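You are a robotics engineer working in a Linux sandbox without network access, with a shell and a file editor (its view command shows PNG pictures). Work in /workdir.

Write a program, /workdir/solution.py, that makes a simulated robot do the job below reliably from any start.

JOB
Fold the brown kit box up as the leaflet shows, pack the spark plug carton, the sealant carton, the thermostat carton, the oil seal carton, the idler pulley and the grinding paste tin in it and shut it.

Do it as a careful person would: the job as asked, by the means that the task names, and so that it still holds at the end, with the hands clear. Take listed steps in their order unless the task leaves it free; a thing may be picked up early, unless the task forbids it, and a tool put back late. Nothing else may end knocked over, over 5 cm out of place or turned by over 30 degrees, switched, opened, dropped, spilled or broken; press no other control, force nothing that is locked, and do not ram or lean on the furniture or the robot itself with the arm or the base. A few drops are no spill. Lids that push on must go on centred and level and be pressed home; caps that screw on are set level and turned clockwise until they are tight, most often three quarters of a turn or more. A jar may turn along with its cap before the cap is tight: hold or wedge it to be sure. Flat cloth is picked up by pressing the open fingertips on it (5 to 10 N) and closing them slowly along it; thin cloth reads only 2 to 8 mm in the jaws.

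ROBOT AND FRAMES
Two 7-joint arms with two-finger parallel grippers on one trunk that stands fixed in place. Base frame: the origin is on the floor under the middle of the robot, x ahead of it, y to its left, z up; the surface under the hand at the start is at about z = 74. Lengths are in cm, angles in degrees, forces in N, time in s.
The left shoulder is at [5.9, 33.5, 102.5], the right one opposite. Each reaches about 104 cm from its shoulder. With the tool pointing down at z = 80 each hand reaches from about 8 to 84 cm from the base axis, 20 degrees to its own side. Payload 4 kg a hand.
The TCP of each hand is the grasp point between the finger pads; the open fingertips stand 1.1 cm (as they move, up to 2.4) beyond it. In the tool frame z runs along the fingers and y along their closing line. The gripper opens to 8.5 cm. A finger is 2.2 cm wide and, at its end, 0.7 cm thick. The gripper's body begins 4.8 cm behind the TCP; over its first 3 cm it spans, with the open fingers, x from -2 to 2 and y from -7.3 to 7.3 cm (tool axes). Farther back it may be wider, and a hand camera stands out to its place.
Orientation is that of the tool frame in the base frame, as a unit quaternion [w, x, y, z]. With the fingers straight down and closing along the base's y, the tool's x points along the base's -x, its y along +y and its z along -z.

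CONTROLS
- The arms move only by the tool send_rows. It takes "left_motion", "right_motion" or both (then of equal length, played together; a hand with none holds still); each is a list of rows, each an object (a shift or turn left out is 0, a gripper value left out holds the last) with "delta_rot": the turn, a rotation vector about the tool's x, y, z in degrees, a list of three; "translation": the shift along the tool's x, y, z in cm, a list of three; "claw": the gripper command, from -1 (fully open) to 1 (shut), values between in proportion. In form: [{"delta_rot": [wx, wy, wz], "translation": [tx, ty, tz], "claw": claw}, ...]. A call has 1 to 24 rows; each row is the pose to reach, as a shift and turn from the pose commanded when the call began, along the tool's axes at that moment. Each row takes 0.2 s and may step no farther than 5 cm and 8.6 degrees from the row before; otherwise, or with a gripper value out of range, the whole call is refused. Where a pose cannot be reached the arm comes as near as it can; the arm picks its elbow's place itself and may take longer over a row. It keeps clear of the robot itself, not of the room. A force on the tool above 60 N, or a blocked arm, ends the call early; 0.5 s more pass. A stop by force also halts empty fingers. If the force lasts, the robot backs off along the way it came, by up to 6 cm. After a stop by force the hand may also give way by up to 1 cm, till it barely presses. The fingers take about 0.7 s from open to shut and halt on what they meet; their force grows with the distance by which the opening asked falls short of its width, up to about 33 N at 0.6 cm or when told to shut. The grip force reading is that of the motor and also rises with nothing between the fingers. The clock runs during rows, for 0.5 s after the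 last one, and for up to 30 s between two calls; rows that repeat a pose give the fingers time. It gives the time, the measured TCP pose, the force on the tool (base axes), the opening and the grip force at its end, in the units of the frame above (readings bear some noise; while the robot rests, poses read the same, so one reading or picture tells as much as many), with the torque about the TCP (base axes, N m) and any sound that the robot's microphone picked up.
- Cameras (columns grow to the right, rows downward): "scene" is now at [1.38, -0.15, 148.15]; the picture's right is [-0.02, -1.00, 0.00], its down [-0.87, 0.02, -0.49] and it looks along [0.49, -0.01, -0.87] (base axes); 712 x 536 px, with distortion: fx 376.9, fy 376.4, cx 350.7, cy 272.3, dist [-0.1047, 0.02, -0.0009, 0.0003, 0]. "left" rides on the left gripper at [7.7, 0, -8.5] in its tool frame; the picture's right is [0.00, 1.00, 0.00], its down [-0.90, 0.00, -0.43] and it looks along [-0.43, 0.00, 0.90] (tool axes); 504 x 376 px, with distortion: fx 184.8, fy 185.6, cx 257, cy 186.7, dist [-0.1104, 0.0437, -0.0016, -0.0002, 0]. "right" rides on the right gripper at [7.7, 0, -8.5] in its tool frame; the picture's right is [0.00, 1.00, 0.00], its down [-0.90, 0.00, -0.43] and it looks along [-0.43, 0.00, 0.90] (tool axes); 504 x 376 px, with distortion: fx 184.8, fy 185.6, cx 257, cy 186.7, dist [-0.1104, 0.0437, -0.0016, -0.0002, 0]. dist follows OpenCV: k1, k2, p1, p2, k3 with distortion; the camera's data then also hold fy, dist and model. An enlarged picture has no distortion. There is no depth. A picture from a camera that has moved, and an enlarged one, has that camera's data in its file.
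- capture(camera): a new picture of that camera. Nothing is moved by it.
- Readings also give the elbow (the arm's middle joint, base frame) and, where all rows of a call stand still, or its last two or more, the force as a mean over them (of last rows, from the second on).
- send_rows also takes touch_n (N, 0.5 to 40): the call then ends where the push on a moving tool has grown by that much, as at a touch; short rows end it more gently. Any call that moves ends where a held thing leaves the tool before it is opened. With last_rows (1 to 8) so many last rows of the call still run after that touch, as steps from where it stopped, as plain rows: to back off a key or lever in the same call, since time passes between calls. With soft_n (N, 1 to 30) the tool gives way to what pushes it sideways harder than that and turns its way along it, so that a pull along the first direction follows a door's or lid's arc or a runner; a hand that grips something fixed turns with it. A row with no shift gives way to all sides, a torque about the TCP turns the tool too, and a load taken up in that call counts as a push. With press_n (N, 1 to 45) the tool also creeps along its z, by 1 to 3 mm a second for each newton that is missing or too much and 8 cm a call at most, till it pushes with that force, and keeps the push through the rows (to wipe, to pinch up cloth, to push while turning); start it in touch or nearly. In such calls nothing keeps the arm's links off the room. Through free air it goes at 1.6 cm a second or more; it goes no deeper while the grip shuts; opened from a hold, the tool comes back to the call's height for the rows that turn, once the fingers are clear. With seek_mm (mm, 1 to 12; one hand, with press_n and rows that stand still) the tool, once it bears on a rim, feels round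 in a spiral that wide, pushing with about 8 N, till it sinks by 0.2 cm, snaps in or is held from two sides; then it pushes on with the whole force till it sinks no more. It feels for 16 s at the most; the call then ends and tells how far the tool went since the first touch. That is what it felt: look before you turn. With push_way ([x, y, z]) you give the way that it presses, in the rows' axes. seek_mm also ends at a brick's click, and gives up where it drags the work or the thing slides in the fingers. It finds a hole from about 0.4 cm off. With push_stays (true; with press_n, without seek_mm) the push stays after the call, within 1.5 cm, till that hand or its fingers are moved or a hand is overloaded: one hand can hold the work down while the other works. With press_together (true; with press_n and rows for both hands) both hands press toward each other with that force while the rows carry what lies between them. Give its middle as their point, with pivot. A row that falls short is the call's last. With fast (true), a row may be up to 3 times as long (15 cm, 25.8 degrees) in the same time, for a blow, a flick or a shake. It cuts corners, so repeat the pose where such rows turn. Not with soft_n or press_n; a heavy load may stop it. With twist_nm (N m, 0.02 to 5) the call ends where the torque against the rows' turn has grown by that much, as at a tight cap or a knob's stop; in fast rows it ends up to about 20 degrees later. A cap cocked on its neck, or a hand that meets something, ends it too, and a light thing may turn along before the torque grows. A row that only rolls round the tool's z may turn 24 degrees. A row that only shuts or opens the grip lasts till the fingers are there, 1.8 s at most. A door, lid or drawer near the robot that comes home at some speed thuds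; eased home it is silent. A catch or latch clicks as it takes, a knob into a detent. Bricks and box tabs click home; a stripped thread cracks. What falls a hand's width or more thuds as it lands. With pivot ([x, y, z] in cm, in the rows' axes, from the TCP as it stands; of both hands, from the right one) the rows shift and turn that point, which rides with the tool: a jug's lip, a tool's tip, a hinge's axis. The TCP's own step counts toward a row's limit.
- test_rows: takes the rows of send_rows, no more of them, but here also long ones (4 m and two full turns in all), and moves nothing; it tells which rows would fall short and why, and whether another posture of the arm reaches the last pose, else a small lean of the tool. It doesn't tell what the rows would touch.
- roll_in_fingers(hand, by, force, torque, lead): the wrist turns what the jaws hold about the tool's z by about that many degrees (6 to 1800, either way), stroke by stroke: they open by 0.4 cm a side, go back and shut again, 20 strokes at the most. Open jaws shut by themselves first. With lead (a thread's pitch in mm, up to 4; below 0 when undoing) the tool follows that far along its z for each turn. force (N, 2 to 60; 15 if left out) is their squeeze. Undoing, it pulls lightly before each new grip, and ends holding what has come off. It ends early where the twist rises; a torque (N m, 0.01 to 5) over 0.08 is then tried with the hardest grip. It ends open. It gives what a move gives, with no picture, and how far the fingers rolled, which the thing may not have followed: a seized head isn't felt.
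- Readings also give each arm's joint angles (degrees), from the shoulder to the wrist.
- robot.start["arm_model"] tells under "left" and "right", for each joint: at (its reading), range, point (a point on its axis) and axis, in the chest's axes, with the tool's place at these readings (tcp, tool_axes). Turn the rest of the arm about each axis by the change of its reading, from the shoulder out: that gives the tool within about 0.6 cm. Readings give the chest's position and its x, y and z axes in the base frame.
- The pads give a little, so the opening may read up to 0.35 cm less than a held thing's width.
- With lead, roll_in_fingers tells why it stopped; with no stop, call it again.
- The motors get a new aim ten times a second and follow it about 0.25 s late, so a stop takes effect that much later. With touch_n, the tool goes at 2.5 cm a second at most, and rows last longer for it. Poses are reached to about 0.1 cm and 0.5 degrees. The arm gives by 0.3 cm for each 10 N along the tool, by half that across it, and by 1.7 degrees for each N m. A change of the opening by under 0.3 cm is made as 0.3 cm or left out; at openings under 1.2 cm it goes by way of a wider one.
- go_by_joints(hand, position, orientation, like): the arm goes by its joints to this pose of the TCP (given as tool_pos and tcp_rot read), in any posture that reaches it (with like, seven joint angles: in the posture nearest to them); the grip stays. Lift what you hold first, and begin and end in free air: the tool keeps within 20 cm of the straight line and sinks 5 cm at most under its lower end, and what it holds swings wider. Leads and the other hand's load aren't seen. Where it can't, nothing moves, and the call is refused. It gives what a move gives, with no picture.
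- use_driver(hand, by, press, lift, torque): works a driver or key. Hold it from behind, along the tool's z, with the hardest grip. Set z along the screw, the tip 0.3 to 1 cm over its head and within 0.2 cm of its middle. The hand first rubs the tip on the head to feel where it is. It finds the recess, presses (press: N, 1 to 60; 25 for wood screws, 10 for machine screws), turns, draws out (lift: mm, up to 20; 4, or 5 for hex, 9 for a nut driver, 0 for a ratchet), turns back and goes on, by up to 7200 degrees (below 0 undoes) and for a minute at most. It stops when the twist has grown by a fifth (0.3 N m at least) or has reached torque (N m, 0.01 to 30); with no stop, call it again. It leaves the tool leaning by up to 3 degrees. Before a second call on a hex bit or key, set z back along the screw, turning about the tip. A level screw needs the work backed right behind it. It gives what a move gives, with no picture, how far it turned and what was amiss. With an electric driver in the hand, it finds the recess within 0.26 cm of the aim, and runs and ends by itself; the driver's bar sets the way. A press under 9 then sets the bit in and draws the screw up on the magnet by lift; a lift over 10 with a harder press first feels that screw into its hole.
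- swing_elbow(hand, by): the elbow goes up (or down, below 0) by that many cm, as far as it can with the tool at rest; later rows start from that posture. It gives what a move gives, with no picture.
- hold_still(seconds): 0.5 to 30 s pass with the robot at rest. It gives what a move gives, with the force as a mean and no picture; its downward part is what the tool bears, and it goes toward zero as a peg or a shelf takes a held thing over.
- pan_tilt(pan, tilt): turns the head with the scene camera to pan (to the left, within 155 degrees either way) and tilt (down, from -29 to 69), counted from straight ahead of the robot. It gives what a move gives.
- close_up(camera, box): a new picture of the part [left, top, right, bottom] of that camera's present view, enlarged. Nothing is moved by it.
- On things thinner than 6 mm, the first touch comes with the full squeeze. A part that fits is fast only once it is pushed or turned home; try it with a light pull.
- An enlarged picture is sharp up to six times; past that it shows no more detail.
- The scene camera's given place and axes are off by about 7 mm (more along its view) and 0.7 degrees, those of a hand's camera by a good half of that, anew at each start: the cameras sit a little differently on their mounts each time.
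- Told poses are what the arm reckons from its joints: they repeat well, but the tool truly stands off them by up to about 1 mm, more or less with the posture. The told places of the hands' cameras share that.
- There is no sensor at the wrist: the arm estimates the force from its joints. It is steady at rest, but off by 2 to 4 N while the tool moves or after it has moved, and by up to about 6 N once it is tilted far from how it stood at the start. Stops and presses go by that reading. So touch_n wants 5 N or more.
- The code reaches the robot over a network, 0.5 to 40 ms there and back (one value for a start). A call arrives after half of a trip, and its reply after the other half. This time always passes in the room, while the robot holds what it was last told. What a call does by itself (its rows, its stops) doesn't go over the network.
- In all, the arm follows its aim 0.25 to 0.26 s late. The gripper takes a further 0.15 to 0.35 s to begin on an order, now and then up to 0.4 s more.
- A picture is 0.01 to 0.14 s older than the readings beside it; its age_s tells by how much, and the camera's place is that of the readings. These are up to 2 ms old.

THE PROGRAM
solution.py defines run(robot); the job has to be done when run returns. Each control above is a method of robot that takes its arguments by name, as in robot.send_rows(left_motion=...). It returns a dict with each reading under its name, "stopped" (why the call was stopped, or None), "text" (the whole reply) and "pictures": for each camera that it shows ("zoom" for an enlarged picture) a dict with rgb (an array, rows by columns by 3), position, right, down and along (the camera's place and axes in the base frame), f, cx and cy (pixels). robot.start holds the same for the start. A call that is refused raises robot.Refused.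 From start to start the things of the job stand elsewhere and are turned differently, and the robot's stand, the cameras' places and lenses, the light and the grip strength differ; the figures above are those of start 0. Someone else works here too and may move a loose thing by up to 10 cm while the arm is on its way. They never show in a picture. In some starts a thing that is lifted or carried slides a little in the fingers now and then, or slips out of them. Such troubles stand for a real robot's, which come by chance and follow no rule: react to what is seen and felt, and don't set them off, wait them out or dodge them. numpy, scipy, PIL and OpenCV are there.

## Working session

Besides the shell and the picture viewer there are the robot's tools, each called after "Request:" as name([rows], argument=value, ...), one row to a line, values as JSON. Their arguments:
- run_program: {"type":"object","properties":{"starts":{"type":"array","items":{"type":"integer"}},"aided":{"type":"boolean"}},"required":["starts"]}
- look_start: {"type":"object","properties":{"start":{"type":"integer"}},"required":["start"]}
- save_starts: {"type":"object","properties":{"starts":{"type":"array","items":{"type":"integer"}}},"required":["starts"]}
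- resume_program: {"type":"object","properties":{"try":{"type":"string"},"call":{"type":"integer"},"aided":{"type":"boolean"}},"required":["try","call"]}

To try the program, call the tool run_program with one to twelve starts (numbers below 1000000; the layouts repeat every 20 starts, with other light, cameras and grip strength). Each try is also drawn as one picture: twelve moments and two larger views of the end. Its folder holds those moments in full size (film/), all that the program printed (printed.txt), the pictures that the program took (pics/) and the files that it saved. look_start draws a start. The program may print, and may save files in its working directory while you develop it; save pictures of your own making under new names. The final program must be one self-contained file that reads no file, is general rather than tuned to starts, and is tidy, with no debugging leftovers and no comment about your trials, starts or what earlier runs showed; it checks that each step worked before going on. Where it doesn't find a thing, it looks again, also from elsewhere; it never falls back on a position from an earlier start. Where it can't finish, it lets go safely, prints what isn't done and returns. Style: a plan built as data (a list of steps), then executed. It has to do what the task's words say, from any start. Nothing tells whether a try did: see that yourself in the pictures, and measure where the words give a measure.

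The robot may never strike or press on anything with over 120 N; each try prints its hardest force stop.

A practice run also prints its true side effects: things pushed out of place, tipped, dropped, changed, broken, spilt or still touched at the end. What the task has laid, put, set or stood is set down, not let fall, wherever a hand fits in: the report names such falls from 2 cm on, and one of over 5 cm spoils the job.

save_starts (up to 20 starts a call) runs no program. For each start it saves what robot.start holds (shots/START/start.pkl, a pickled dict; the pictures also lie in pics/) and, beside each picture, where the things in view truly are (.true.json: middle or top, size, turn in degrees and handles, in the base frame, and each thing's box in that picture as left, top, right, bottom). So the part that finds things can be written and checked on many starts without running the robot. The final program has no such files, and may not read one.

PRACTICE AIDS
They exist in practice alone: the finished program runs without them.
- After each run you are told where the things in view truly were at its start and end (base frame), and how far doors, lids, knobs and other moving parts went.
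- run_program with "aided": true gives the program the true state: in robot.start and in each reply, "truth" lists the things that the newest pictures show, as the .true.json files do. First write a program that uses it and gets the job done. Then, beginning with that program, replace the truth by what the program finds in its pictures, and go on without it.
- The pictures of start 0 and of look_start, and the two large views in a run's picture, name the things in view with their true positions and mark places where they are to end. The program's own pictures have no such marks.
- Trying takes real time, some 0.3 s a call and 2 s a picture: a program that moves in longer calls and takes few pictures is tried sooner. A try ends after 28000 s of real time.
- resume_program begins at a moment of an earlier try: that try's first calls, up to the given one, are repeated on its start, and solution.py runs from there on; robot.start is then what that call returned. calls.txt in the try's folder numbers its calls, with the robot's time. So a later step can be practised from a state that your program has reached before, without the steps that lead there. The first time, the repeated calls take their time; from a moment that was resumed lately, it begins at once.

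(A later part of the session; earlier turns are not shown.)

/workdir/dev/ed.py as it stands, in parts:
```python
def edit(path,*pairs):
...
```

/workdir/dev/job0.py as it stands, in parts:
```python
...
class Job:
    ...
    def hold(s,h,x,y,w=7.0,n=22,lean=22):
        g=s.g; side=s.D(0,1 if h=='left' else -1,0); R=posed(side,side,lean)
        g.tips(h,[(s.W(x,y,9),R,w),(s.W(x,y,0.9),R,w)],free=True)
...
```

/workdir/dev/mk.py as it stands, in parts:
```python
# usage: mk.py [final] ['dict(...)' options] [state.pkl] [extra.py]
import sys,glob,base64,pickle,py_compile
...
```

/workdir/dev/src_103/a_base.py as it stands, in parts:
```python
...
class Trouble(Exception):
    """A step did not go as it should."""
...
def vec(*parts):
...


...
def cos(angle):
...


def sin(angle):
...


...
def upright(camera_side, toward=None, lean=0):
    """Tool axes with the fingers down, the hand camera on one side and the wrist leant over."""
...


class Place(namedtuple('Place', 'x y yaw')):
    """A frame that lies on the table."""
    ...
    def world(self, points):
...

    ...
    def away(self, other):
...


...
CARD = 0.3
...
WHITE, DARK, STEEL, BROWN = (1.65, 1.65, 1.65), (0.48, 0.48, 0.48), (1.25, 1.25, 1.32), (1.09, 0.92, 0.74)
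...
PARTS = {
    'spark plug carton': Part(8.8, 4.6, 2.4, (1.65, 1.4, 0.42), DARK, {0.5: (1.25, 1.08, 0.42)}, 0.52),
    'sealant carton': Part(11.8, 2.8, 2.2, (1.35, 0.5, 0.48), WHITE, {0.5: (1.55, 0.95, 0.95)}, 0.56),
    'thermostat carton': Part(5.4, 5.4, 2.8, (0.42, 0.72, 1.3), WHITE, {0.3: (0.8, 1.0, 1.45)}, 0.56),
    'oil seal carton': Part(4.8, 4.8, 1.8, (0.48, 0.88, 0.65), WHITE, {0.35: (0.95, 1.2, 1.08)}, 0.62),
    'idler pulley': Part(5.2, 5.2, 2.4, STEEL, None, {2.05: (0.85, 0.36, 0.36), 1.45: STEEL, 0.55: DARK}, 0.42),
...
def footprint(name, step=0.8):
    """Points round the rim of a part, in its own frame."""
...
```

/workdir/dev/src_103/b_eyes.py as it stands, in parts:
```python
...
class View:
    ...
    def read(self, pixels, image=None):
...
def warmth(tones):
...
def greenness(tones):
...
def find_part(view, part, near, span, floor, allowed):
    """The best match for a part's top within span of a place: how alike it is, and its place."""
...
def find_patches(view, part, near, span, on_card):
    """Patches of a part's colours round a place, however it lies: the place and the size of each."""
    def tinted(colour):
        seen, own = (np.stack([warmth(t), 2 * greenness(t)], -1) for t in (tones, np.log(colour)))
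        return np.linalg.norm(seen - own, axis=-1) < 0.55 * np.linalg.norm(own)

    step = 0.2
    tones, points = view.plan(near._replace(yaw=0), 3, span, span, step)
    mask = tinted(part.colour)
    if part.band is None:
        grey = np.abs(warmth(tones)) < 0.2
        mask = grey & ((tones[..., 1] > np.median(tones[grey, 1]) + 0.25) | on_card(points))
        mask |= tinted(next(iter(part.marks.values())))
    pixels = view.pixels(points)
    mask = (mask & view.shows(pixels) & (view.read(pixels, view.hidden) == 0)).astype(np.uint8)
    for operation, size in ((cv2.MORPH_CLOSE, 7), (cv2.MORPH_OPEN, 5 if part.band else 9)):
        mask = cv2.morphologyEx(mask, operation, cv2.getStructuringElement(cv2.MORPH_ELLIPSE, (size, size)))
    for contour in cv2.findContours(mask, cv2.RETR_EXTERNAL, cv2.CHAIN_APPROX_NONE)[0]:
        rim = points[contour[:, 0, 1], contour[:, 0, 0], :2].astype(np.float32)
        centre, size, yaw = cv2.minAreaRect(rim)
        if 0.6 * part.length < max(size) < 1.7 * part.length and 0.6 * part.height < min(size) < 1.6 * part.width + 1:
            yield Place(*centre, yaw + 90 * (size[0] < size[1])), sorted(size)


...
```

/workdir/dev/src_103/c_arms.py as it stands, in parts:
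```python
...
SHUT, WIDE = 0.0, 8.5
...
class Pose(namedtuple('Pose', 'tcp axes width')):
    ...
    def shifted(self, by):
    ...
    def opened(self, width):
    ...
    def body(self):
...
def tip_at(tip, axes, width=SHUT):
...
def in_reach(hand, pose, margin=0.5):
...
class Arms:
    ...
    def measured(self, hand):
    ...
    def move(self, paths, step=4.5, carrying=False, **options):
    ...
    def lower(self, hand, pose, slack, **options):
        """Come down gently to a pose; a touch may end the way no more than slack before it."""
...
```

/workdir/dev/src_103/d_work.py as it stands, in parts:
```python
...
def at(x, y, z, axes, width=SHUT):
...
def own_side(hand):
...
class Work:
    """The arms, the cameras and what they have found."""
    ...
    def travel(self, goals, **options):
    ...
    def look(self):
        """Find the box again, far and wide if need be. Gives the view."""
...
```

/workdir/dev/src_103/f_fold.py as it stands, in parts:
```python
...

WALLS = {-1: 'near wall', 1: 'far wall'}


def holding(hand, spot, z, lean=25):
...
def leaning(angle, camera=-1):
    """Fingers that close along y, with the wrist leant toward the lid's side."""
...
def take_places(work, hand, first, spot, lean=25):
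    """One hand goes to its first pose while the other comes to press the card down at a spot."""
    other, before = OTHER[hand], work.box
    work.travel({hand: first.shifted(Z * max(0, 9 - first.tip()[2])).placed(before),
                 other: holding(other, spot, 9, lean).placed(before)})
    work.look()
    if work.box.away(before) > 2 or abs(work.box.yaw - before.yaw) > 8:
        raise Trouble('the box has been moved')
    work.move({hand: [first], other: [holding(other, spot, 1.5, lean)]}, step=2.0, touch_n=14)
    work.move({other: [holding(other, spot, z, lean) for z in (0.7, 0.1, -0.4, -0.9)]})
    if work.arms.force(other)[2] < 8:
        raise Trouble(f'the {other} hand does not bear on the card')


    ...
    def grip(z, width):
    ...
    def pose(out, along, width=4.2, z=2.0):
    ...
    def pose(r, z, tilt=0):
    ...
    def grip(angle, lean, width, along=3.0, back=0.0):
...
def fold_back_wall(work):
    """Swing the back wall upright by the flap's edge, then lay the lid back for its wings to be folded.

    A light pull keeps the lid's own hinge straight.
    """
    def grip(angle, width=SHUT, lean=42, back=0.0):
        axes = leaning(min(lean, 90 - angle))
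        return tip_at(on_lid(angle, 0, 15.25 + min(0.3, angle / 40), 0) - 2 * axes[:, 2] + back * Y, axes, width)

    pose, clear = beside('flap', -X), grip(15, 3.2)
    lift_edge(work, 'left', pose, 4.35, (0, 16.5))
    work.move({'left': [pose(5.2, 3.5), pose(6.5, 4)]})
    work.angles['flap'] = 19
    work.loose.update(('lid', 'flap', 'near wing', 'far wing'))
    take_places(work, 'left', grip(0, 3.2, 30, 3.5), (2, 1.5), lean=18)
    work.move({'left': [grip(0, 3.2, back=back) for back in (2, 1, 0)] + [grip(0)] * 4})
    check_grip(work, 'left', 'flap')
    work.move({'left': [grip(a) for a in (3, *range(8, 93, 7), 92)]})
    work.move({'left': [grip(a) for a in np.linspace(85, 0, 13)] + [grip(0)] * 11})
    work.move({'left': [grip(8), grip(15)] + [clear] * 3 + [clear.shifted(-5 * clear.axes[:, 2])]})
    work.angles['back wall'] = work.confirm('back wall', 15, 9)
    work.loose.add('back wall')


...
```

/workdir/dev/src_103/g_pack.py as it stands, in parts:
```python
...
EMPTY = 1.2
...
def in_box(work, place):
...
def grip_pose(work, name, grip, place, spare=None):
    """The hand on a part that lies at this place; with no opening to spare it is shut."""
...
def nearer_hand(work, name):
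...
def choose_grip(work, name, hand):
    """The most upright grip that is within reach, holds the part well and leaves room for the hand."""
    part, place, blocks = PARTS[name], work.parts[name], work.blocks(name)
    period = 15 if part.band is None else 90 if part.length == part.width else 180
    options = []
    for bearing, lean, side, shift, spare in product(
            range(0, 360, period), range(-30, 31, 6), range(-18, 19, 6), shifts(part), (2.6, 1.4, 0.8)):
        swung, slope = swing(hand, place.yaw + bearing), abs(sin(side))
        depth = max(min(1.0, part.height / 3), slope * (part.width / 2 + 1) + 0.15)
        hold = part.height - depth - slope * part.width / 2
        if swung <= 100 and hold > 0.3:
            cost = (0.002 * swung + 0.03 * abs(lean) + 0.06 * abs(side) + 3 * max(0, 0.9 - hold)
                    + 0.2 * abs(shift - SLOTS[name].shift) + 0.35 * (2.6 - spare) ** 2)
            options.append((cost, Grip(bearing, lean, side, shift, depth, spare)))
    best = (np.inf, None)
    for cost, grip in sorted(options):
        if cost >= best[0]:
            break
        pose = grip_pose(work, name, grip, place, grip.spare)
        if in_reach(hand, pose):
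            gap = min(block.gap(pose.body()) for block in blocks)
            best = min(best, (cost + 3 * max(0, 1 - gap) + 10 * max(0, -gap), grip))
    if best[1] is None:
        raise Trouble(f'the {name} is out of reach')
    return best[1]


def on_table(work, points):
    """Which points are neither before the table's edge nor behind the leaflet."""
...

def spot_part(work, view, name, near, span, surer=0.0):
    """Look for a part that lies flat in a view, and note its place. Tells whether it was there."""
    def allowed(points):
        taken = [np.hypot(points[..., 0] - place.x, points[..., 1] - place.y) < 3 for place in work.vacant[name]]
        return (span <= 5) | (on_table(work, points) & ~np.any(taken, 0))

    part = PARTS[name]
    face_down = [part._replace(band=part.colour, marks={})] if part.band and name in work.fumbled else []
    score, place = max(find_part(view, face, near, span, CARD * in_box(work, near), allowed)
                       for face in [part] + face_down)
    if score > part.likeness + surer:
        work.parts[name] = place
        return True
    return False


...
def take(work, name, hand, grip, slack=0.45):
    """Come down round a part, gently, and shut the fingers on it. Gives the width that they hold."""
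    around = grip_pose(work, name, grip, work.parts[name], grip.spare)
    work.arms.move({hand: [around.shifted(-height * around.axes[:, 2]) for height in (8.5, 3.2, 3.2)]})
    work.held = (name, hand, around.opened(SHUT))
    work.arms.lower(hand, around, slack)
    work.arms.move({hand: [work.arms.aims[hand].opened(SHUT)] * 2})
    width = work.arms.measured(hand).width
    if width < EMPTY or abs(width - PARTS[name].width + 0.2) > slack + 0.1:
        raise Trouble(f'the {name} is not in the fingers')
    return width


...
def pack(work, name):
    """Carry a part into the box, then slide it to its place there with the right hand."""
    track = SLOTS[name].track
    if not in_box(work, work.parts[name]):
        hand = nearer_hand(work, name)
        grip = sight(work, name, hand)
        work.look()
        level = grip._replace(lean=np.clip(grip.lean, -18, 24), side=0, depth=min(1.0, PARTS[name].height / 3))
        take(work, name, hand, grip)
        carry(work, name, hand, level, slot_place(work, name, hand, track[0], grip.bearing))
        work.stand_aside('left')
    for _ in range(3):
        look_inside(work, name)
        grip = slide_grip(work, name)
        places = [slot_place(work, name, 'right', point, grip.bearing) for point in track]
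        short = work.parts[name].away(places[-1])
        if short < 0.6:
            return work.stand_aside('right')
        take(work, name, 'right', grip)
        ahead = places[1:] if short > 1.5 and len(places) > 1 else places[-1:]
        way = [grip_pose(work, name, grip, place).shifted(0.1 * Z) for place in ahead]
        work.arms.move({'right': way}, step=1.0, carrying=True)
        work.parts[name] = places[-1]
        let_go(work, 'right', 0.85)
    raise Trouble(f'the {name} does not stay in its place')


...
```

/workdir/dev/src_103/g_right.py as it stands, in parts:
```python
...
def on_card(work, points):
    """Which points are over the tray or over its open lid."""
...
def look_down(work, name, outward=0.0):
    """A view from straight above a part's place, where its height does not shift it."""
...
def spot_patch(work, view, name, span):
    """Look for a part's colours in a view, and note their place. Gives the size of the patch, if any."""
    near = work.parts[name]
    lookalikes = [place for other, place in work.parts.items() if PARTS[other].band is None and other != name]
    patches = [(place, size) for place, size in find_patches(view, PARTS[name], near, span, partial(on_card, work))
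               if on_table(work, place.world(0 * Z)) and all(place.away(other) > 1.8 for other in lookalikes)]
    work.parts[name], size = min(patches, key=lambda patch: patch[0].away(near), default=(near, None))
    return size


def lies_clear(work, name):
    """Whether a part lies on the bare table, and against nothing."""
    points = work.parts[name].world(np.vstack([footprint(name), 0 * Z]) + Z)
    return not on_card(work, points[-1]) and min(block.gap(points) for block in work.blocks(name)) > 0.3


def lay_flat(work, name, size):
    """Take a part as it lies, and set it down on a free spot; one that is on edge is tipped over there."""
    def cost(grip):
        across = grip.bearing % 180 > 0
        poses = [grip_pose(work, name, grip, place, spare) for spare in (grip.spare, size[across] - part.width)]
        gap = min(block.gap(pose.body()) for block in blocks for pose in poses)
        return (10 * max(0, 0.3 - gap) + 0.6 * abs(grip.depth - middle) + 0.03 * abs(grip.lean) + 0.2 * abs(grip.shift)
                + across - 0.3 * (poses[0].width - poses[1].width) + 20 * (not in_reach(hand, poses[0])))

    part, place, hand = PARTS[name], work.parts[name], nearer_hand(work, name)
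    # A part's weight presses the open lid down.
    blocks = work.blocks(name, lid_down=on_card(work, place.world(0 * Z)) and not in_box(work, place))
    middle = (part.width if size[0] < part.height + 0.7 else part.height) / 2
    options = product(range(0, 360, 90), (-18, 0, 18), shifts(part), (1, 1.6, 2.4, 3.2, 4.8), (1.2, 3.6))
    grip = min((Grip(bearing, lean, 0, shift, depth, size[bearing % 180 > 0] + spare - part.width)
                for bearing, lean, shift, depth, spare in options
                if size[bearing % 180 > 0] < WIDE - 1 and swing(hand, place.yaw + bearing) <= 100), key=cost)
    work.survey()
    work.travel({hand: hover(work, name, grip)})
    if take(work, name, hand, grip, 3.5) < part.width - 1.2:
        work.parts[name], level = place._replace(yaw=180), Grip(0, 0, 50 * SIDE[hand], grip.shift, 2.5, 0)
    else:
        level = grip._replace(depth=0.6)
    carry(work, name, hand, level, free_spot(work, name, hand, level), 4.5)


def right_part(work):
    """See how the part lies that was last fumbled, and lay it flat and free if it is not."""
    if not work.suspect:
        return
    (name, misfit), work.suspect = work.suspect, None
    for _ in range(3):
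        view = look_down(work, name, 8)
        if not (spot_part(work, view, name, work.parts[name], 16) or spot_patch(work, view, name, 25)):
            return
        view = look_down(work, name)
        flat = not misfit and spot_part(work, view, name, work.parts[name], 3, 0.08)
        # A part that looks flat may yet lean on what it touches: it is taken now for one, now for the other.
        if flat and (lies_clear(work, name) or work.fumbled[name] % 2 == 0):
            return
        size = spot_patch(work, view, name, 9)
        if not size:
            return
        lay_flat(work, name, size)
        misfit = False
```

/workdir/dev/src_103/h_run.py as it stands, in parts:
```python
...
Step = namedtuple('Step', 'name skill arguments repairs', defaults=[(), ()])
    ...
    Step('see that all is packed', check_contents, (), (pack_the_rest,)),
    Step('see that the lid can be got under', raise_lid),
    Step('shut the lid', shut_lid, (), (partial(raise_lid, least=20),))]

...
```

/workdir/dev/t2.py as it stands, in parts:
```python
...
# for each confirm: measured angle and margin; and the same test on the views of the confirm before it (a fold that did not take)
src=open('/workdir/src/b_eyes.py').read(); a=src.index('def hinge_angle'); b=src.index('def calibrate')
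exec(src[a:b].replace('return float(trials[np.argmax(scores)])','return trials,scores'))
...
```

```bash
cd /workdir; cat dev/ed.py; python3 - <<'E'
exec(open('dev/ed.py').read())
edit('src/g_pack.py',
('''        pose = grip_pose(work, name, grip, place, grip.spare)
        if in_reach(hand, pose):
            gap = min(block.gap(pose.body()) for block in blocks)
''','''        poses = [grip_pose(work, name, grip, place, spare) for spare in (grip.spare, 0)]
        if in_reach(hand, poses[0]):
            gap = min(block.gap(pose.body()) for block in blocks for pose in poses)
'''),
('''def spot_part(work, view, name, near, span, surer=0.0):
    """Look for a part that lies flat in a view, and note its place. Tells whether it was there."""
    def allowed(points):
        taken = [np.hypot(points[..., 0] - place.x, points[..., 1] - place.y) < 3 for place in work.vacant[name]]
        return (span <= 5) | (on_table(work, points) & ~np.any(taken, 0))

    part = PARTS[name]
    face_down = [part._replace(band=part.colour, marks={})] if part.band and name in work.fumbled else []
    score, place = max(find_part(view, face, near, span, CARD * in_box(work, near), allowed)
                       for face in [part] + face_down)
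    if score > part.likeness + surer:
        work.parts[name] = place
        return True
    return False
''','''def underside(part):
    """A part that lies face down shows no band and no print, and of its rings only a bore."""
    if part.band:
        return part._replace(band=part.colour, marks={})
    return part._replace(marks={r: colour for r, colour in part.marks.items() if colour == DARK}, likeness=0.6)


def spot_part(work, view, name, near, span, surer=0.0):
    """Look for a part that lies flat in a view, and note its place. Tells whether it was there."""
    def allowed(points):
        off = [np.hypot(points[..., 0] - place.x, points[..., 1] - place.y) > 3 for place in ruled_out]
        return (span <= 5) | (on_table(work, points) & np.all(off, 0))

    def match(face):
        score, place = find_part(view, face, near, span, CARD * in_box(work, near), allowed)
        return score - face.likeness, place

    faces, ruled_out = [PARTS[name]], work.vacant[name]
    if name in work.fumbled:
        faces, ruled_out = faces + [underside(PARTS[name])], ruled_out + lookalikes(work, name)
    margin, place = max(map(match, faces))
    if margin > surer:
        work.parts[name] = place
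    return margin > surer
'''),
('''def underside(part):''','''def lookalikes(work, name):
    """The places of the other parts that can be taken for this one. Only cartons differ plainly in colour."""
    return [place for other, place in work.parts.items()
            if other != name and not (PARTS[name].band and PARTS[other].band)]


def underside(part):'''),
('''    """Come down round a part, gently, and shut the fingers on it. Gives the width that they hold."""
    around = grip_pose(work, name, grip, work.parts[name], grip.spare)
''','''    """Come down round a part, gently, and shut the fingers on it and on nothing else. Gives their opening."""
    part, around = PARTS[name], grip_pose(work, name, grip, work.parts[name], grip.spare)
'''),
('''    if width < EMPTY or abs(width - PARTS[name].width + 0.2) > slack + 0.1:
        raise Trouble(f'the {name} is not in the fingers')
''','''    if not any(-0.4 < width - size < 0.22 for size in (part.width, part.height) if part.width - size < slack + 0.2):
        raise Trouble(f'the fingers hold {width:.1f} cm, which is not the {name}')
'''))
edit('src/b_eyes.py',
('''        grey = np.abs(warmth(tones)) < 0.2
''','''        grey = (np.abs(warmth(tones)) < 0.2) & (np.abs(greenness(tones)) < 0.15)
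'''))
edit('src/g_right.py',
('''    near = work.parts[name]
    lookalikes = [place for other, place in work.parts.items() if PARTS[other].band is None and other != name]
    patches = [(place, size) for place, size in find_patches(view, PARTS[name], near, span, partial(on_card, work))
               if on_table(work, place.world(0 * Z)) and all(place.away(other) > 1.8 for other in lookalikes)]
''','''    near, others = work.parts[name], lookalikes(work, name)
    patches = [(place, size) for place, size in find_patches(view, PARTS[name], near, span, partial(on_card, work))
               if on_table(work, place.world(0 * Z)) and all(place.away(other) > 2.4 for other in others)]
'''),
('''def lies_clear(work, name):
    """Whether a part lies on the bare table, and against nothing."""
    points = work.parts[name].world(np.vstack([footprint(name), 0 * Z]) + Z)
    return not on_card(work, points[-1]) and min(block.gap(points) for block in work.blocks(name)) > 0.3
''','''def blocks_round(work, name):
    """What stands round a part. If it lies on the open lid, its weight presses that down."""
    place = work.parts[name]
    return work.blocks(name, lid_down=on_card(work, place.world(0 * Z)) and not in_box(work, place))


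def room_round(work, name, shift=0 * Z):
    rim = work.parts[name].world(footprint(name) + 1.5 * Z) + shift
    return min(block.gap(rim) for block in blocks_round(work, name))


def draw_clear(work, name):
    """Press the shut fingers on a part and draw it away from what it lies against."""
    place, hand = work.parts[name], nearer_hand(work, name)
    way = max((2.5 * vec(cos(a), sin(a), 0) for a in range(0, 360, 30)), key=partial(room_round, work, name))
    top = tip_at(place.world(Z * (PARTS[name].height - 0.5)), upright(own_side(hand)))
    work.travel({hand: top.shifted(7 * Z)})
    work.arms.lower(hand, top, 7)
    pressed = work.arms.measured(hand).opened(SHUT).shifted(-0.25 * Z)
    work.arms.move({hand: [pressed, pressed.shifted(way), pressed.shifted(way + 2 * Z)]}, step=0.5)
    work.parts[name] = Place(*(place.world(0 * Z) + way)[:2], place.yaw)
'''),
('''    part, place, hand = PARTS[name], work.parts[name], nearer_hand(work, name)
    # A part's weight presses the open lid down.
    blocks = work.blocks(name, lid_down=on_card(work, place.world(0 * Z)) and not in_box(work, place))
''','''    part, place, hand, blocks = PARTS[name], work.parts[name], nearer_hand(work, name), blocks_round(work, name)
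'''),
('''    for _ in range(3):
        view = look_down(work, name, 8)
''','''    for first in (True, False, False, False):
        view = look_down(work, name, 8)
'''),
('''        flat = not misfit and spot_part(work, view, name, work.parts[name], 3, 0.08)
        # A part that looks flat may yet lean on what it touches: it is taken now for one, now for the other.
        if flat and (lies_clear(work, name) or work.fumbled[name] % 2 == 0):
            return
        size = spot_patch(work, view, name, 9)
''','''        flat = spot_part(work, view, name, work.parts[name], 3, 0.08)
        if flat and first and room_round(work, name) < 1:
            draw_clear(work, name)
            continue
        # Off the bare table a part that looks flat may yet lean: it is taken now for one, now for the other.
        bare = not on_card(work, work.parts[name].world(0 * Z)) and room_round(work, name) > 0.3
        if flat and not misfit and (bare or work.fumbled[name] % 2 == 0):
            return
        size = (PARTS[name].width, PARTS[name].length) if flat else spot_patch(work, view, name, 9)
'''))
edit('src/h_run.py',
('''    Step('see that the lid can be got under', raise_lid),
''','''    Step('see that the near wing still stands', Work.confirm, ('near wing', 93, 11), (partial(fold_wing, side=-1),)),
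    Step('see that the far wing still stands', Work.confirm, ('far wing', 93, 11), (partial(fold_wing, side=1),)),
    Step('see that the flap still stands', Work.confirm, ('flap', 64, 25), (fold_flap,)),
    Step('see that the lid can be got under', raise_lid),
'''))
edit('src/f_fold.py',
('''    work.look()
    work.move({'left': [at(0, 33, 4, leaning(45)), at(0, 31, 0.8, leaning(48))],
''','''    work.look()
    work.loose.update(LID)
    work.move({'left': [at(0, 33, 4, leaning(45)), at(0, 31, 0.8, leaning(48))],
'''),
('''    work.loose.update(('lid', 'flap', 'near wing', 'far wing'))
''','''    work.loose.update(LID)
'''),
('''WALLS = {-1: 'near wall', 1: 'far wall'}
''','''WALLS = {-1: 'near wall', 1: 'far wall'}
LID = ('lid', 'flap', 'near wing', 'far wing')
'''))
E
grep -n "_fp\|a\[1\].marks" dev/wrap.py; cat dev/cond.py; cat dev/dry.py | head -30
```

```text
def edit(path,*pairs):
    path='/workdir/'+path; s=open(path).read()
    for x,y in pairs:
        if isinstance(x,tuple):
            a=s.index(x[0]); b=s.index(x[1],a) if x[1] else len(s); s=s[:a]+y+s[b:]
        else:
            assert s.count(x)==1,(s.count(x),x); s=s.replace(x,y)
    open(path,'w').write(s)
83:_fp=find_part
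85:    r=_fp(*a,**k); _st['score']=r[0] if a[1].marks else max(r[0],_st['score']); return r
import sys,re
out=''; step=''
for l in open(sys.argv[1]+'/log.txt'):
    l=l.rstrip('\n'); s=None
    if l.startswith('#'):
        m=re.match(r'#(\d+) (.*) call (\d+)',l); step=m[2]; s=f' #{m[1]}'
    elif m:=re.match(r'\s+look (\d+) agree (\S+) moved \[(.*?)\]( err \[(.*)\])?',l):
        mv=[float(x) for x in m[3].split()]; e=[float(x) for x in m[5].split()] if m[5] else [0,0,0]
        if float(m[2])<0.8 or max(abs(mv[0]),abs(mv[1]),abs(mv[2])/3)>0.8 or max(abs(e[0]),abs(e[1]),abs(e[2])/4)>0.25: s=f' <look{m[1]} {m[2]} mv{mv} e{e}>'
    elif m:=re.match(r'\s+hinge (\d+) (.*) true (\S+) seen (\S+)',l): s=f" {m[3][:4]}>{m[4]}" if m[3]!='None' and abs(float(m[3])-float(m[4]))>(11 if 'ear' in m[2] else 4.5) or m[2]=='lid' else ''
    elif m:=re.match(r'\s+part (\d+) (.{7}) (\w+) score (\S+)( at \[(.*?)\])?( err \[(.*?)\] (z\S+) tilt (\S+))?',l):
        e=[float(x) for x in m[8].split()] if m[8] else None
        quiet=m[3]=='True' and float(m[4])>0.66 and not(e and (max(abs(e[0]),abs(e[1]),abs(e[2])/8)>(0.65 if 'find' in step else 0.4) or float(m[10])>3)) and 'all' not in sys.argv[2]
        s='.' if quiet else f" [{m[1]} {m[2][:3]}{'' if m[3]=='True' else ' NO'} {m[4]} {','.join(m[6].split()) if m[6] else ''}"+(f' e{e}' if e and max(abs(e[0]),abs(e[1]),abs(e[2])/8)>0.35 else '')+(f' {m[9]} tilt{m[10]}' if e and float(m[10])>3 else '')+']'
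    elif 'held ' in l[:14]:
        if sys.argv[2:] and 'held' in sys.argv[2]: s='\n'+l
    elif 'heard: click, click' in l and 'stopped' not in l: s=''
    elif 'the held thing left the tool' in l and re.match(r'\s+\d+ \d+s',l) and '#19' not in out: s=''
    elif 'joint margin' in l and (int(re.search(r'\((\d+|-\d+)',l)[1])>3 and float(l.split()[-1])<50): s=''
    elif 'MOVED' in l or l.startswith('    box ['): s=''
    elif 'joint margin' in l: s=' '+l.strip().replace('joint margin','jm').replace('force','F')
    elif l.startswith('    mounts'): s=' '+(l[l.index('err'):] if 'err' in l else '')
    elif re.match(r'\s+\d+ \d+s',l): s='\n    '+re.sub(r'(\d+s) .*?\|',r'\1 |',l.strip(),count=1) if not(sys.argv[2:] and 'angles' in sys.argv[2]) else '\n'+l
    else: s='\n'+l[:140]
    if s: out+=s
print(out.strip())
# dry run on a robot that only follows its rows
import sys,json,pickle,glob,time,os
exec(''.join(open(f).read() for f in sorted(glob.glob('/workdir/src/*.py'))))
np.set_printoptions(precision=1,suppress=True,linewidth=200)
VERB='-v' in sys.argv
class Fake:
    class Refused(Exception): pass
    def __init__(s,n):
        s.start=pickle.load(open(f'/workdir/shots/{n}/start.pkl','rb')); s.s=dict(s.start); s.s['text']='heard: click, click'; s.inside=0
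        for h in HANDS: s.s[h+'_ft_force']=[0,0,20]; s.s[h+'_joint angles']=[0,0,0,0,0,-1,0]
    def go_by_joints(s,hand,position,orientation,like): s.s[hand+'_tool_pos']=position; s.s[hand+'_tcp_rot']=orientation; s.s['clock']+=11; return dict(s.s)
    def pan_tilt(s,**k): return dict(s.s)
    def send_rows(s,**k):
        for h in HANDS:
            if h+'_motion' in k:
                rows=k[h+'_motion']; assert 1<=len(rows)<=24
                pt,pr=np.zeros(3),Rotation.identity()
                for r in rows:
                    t=np.array(r['translation']);q=Rotation.from_rotvec(np.radians(r['delta_rot']))
                    assert np.linalg.norm(t-pt)<=5 and np.degrees((pr.inv()*q).magnitude())<=8.6,(t,pt,np.degrees((pr.inv()*q).magnitude())); pt,pr=t,q
                w=(1-r['claw'])*4.25; s.s[h+'_width']=max(w,s.inside)
                q=s.s[h+'_tcp_rot']; R=Rotation.from_quat([*q[1:],q[0]])
                s.s[h+'_tool_pos']=(np.array(s.s[h+'_tool_pos'])+R.apply(pt)).tolist(); x=(R*pr).as_quat(); s.s[h+'_tcp_rot']=[x[3],*x[:3]]
        s.s['clock']+=0.5+0.2*len(rows); return dict(s.s)
stat={}
_ka=Arms.keep_apart
def ka(self,rows):
    for a,b in zip(*(rows.get(h) or repeat(self.aims[h]) for h in HANDS)):
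        if np.linalg.norm(a.tcp-b.tcp)<40: stat['gap']=min(stat.get('gap',9),cKDTree(a.body()).query(b.body(),distance_upper_bound=9)[0].min())
    for h in rows:
```

```bash
cd /workdir; grep -n "^OPT" runs/103_start322/solution.py; python3 dev/mk.py "save=1,slip={'spa':[21],'sea':[22],'idl':[-8]}"; awk 'length>120' src/*.py
```

```text
1747:OPT=dict(save=1,slip={'spa':[22],'sea':[22],'idl':[-12]})
```

```bash
cd /workdir; python3 dev/mk.py "save=1,slip={'spa':[22],'sea':[22],'idl':[-12]}"
```

```text
(no output)
```

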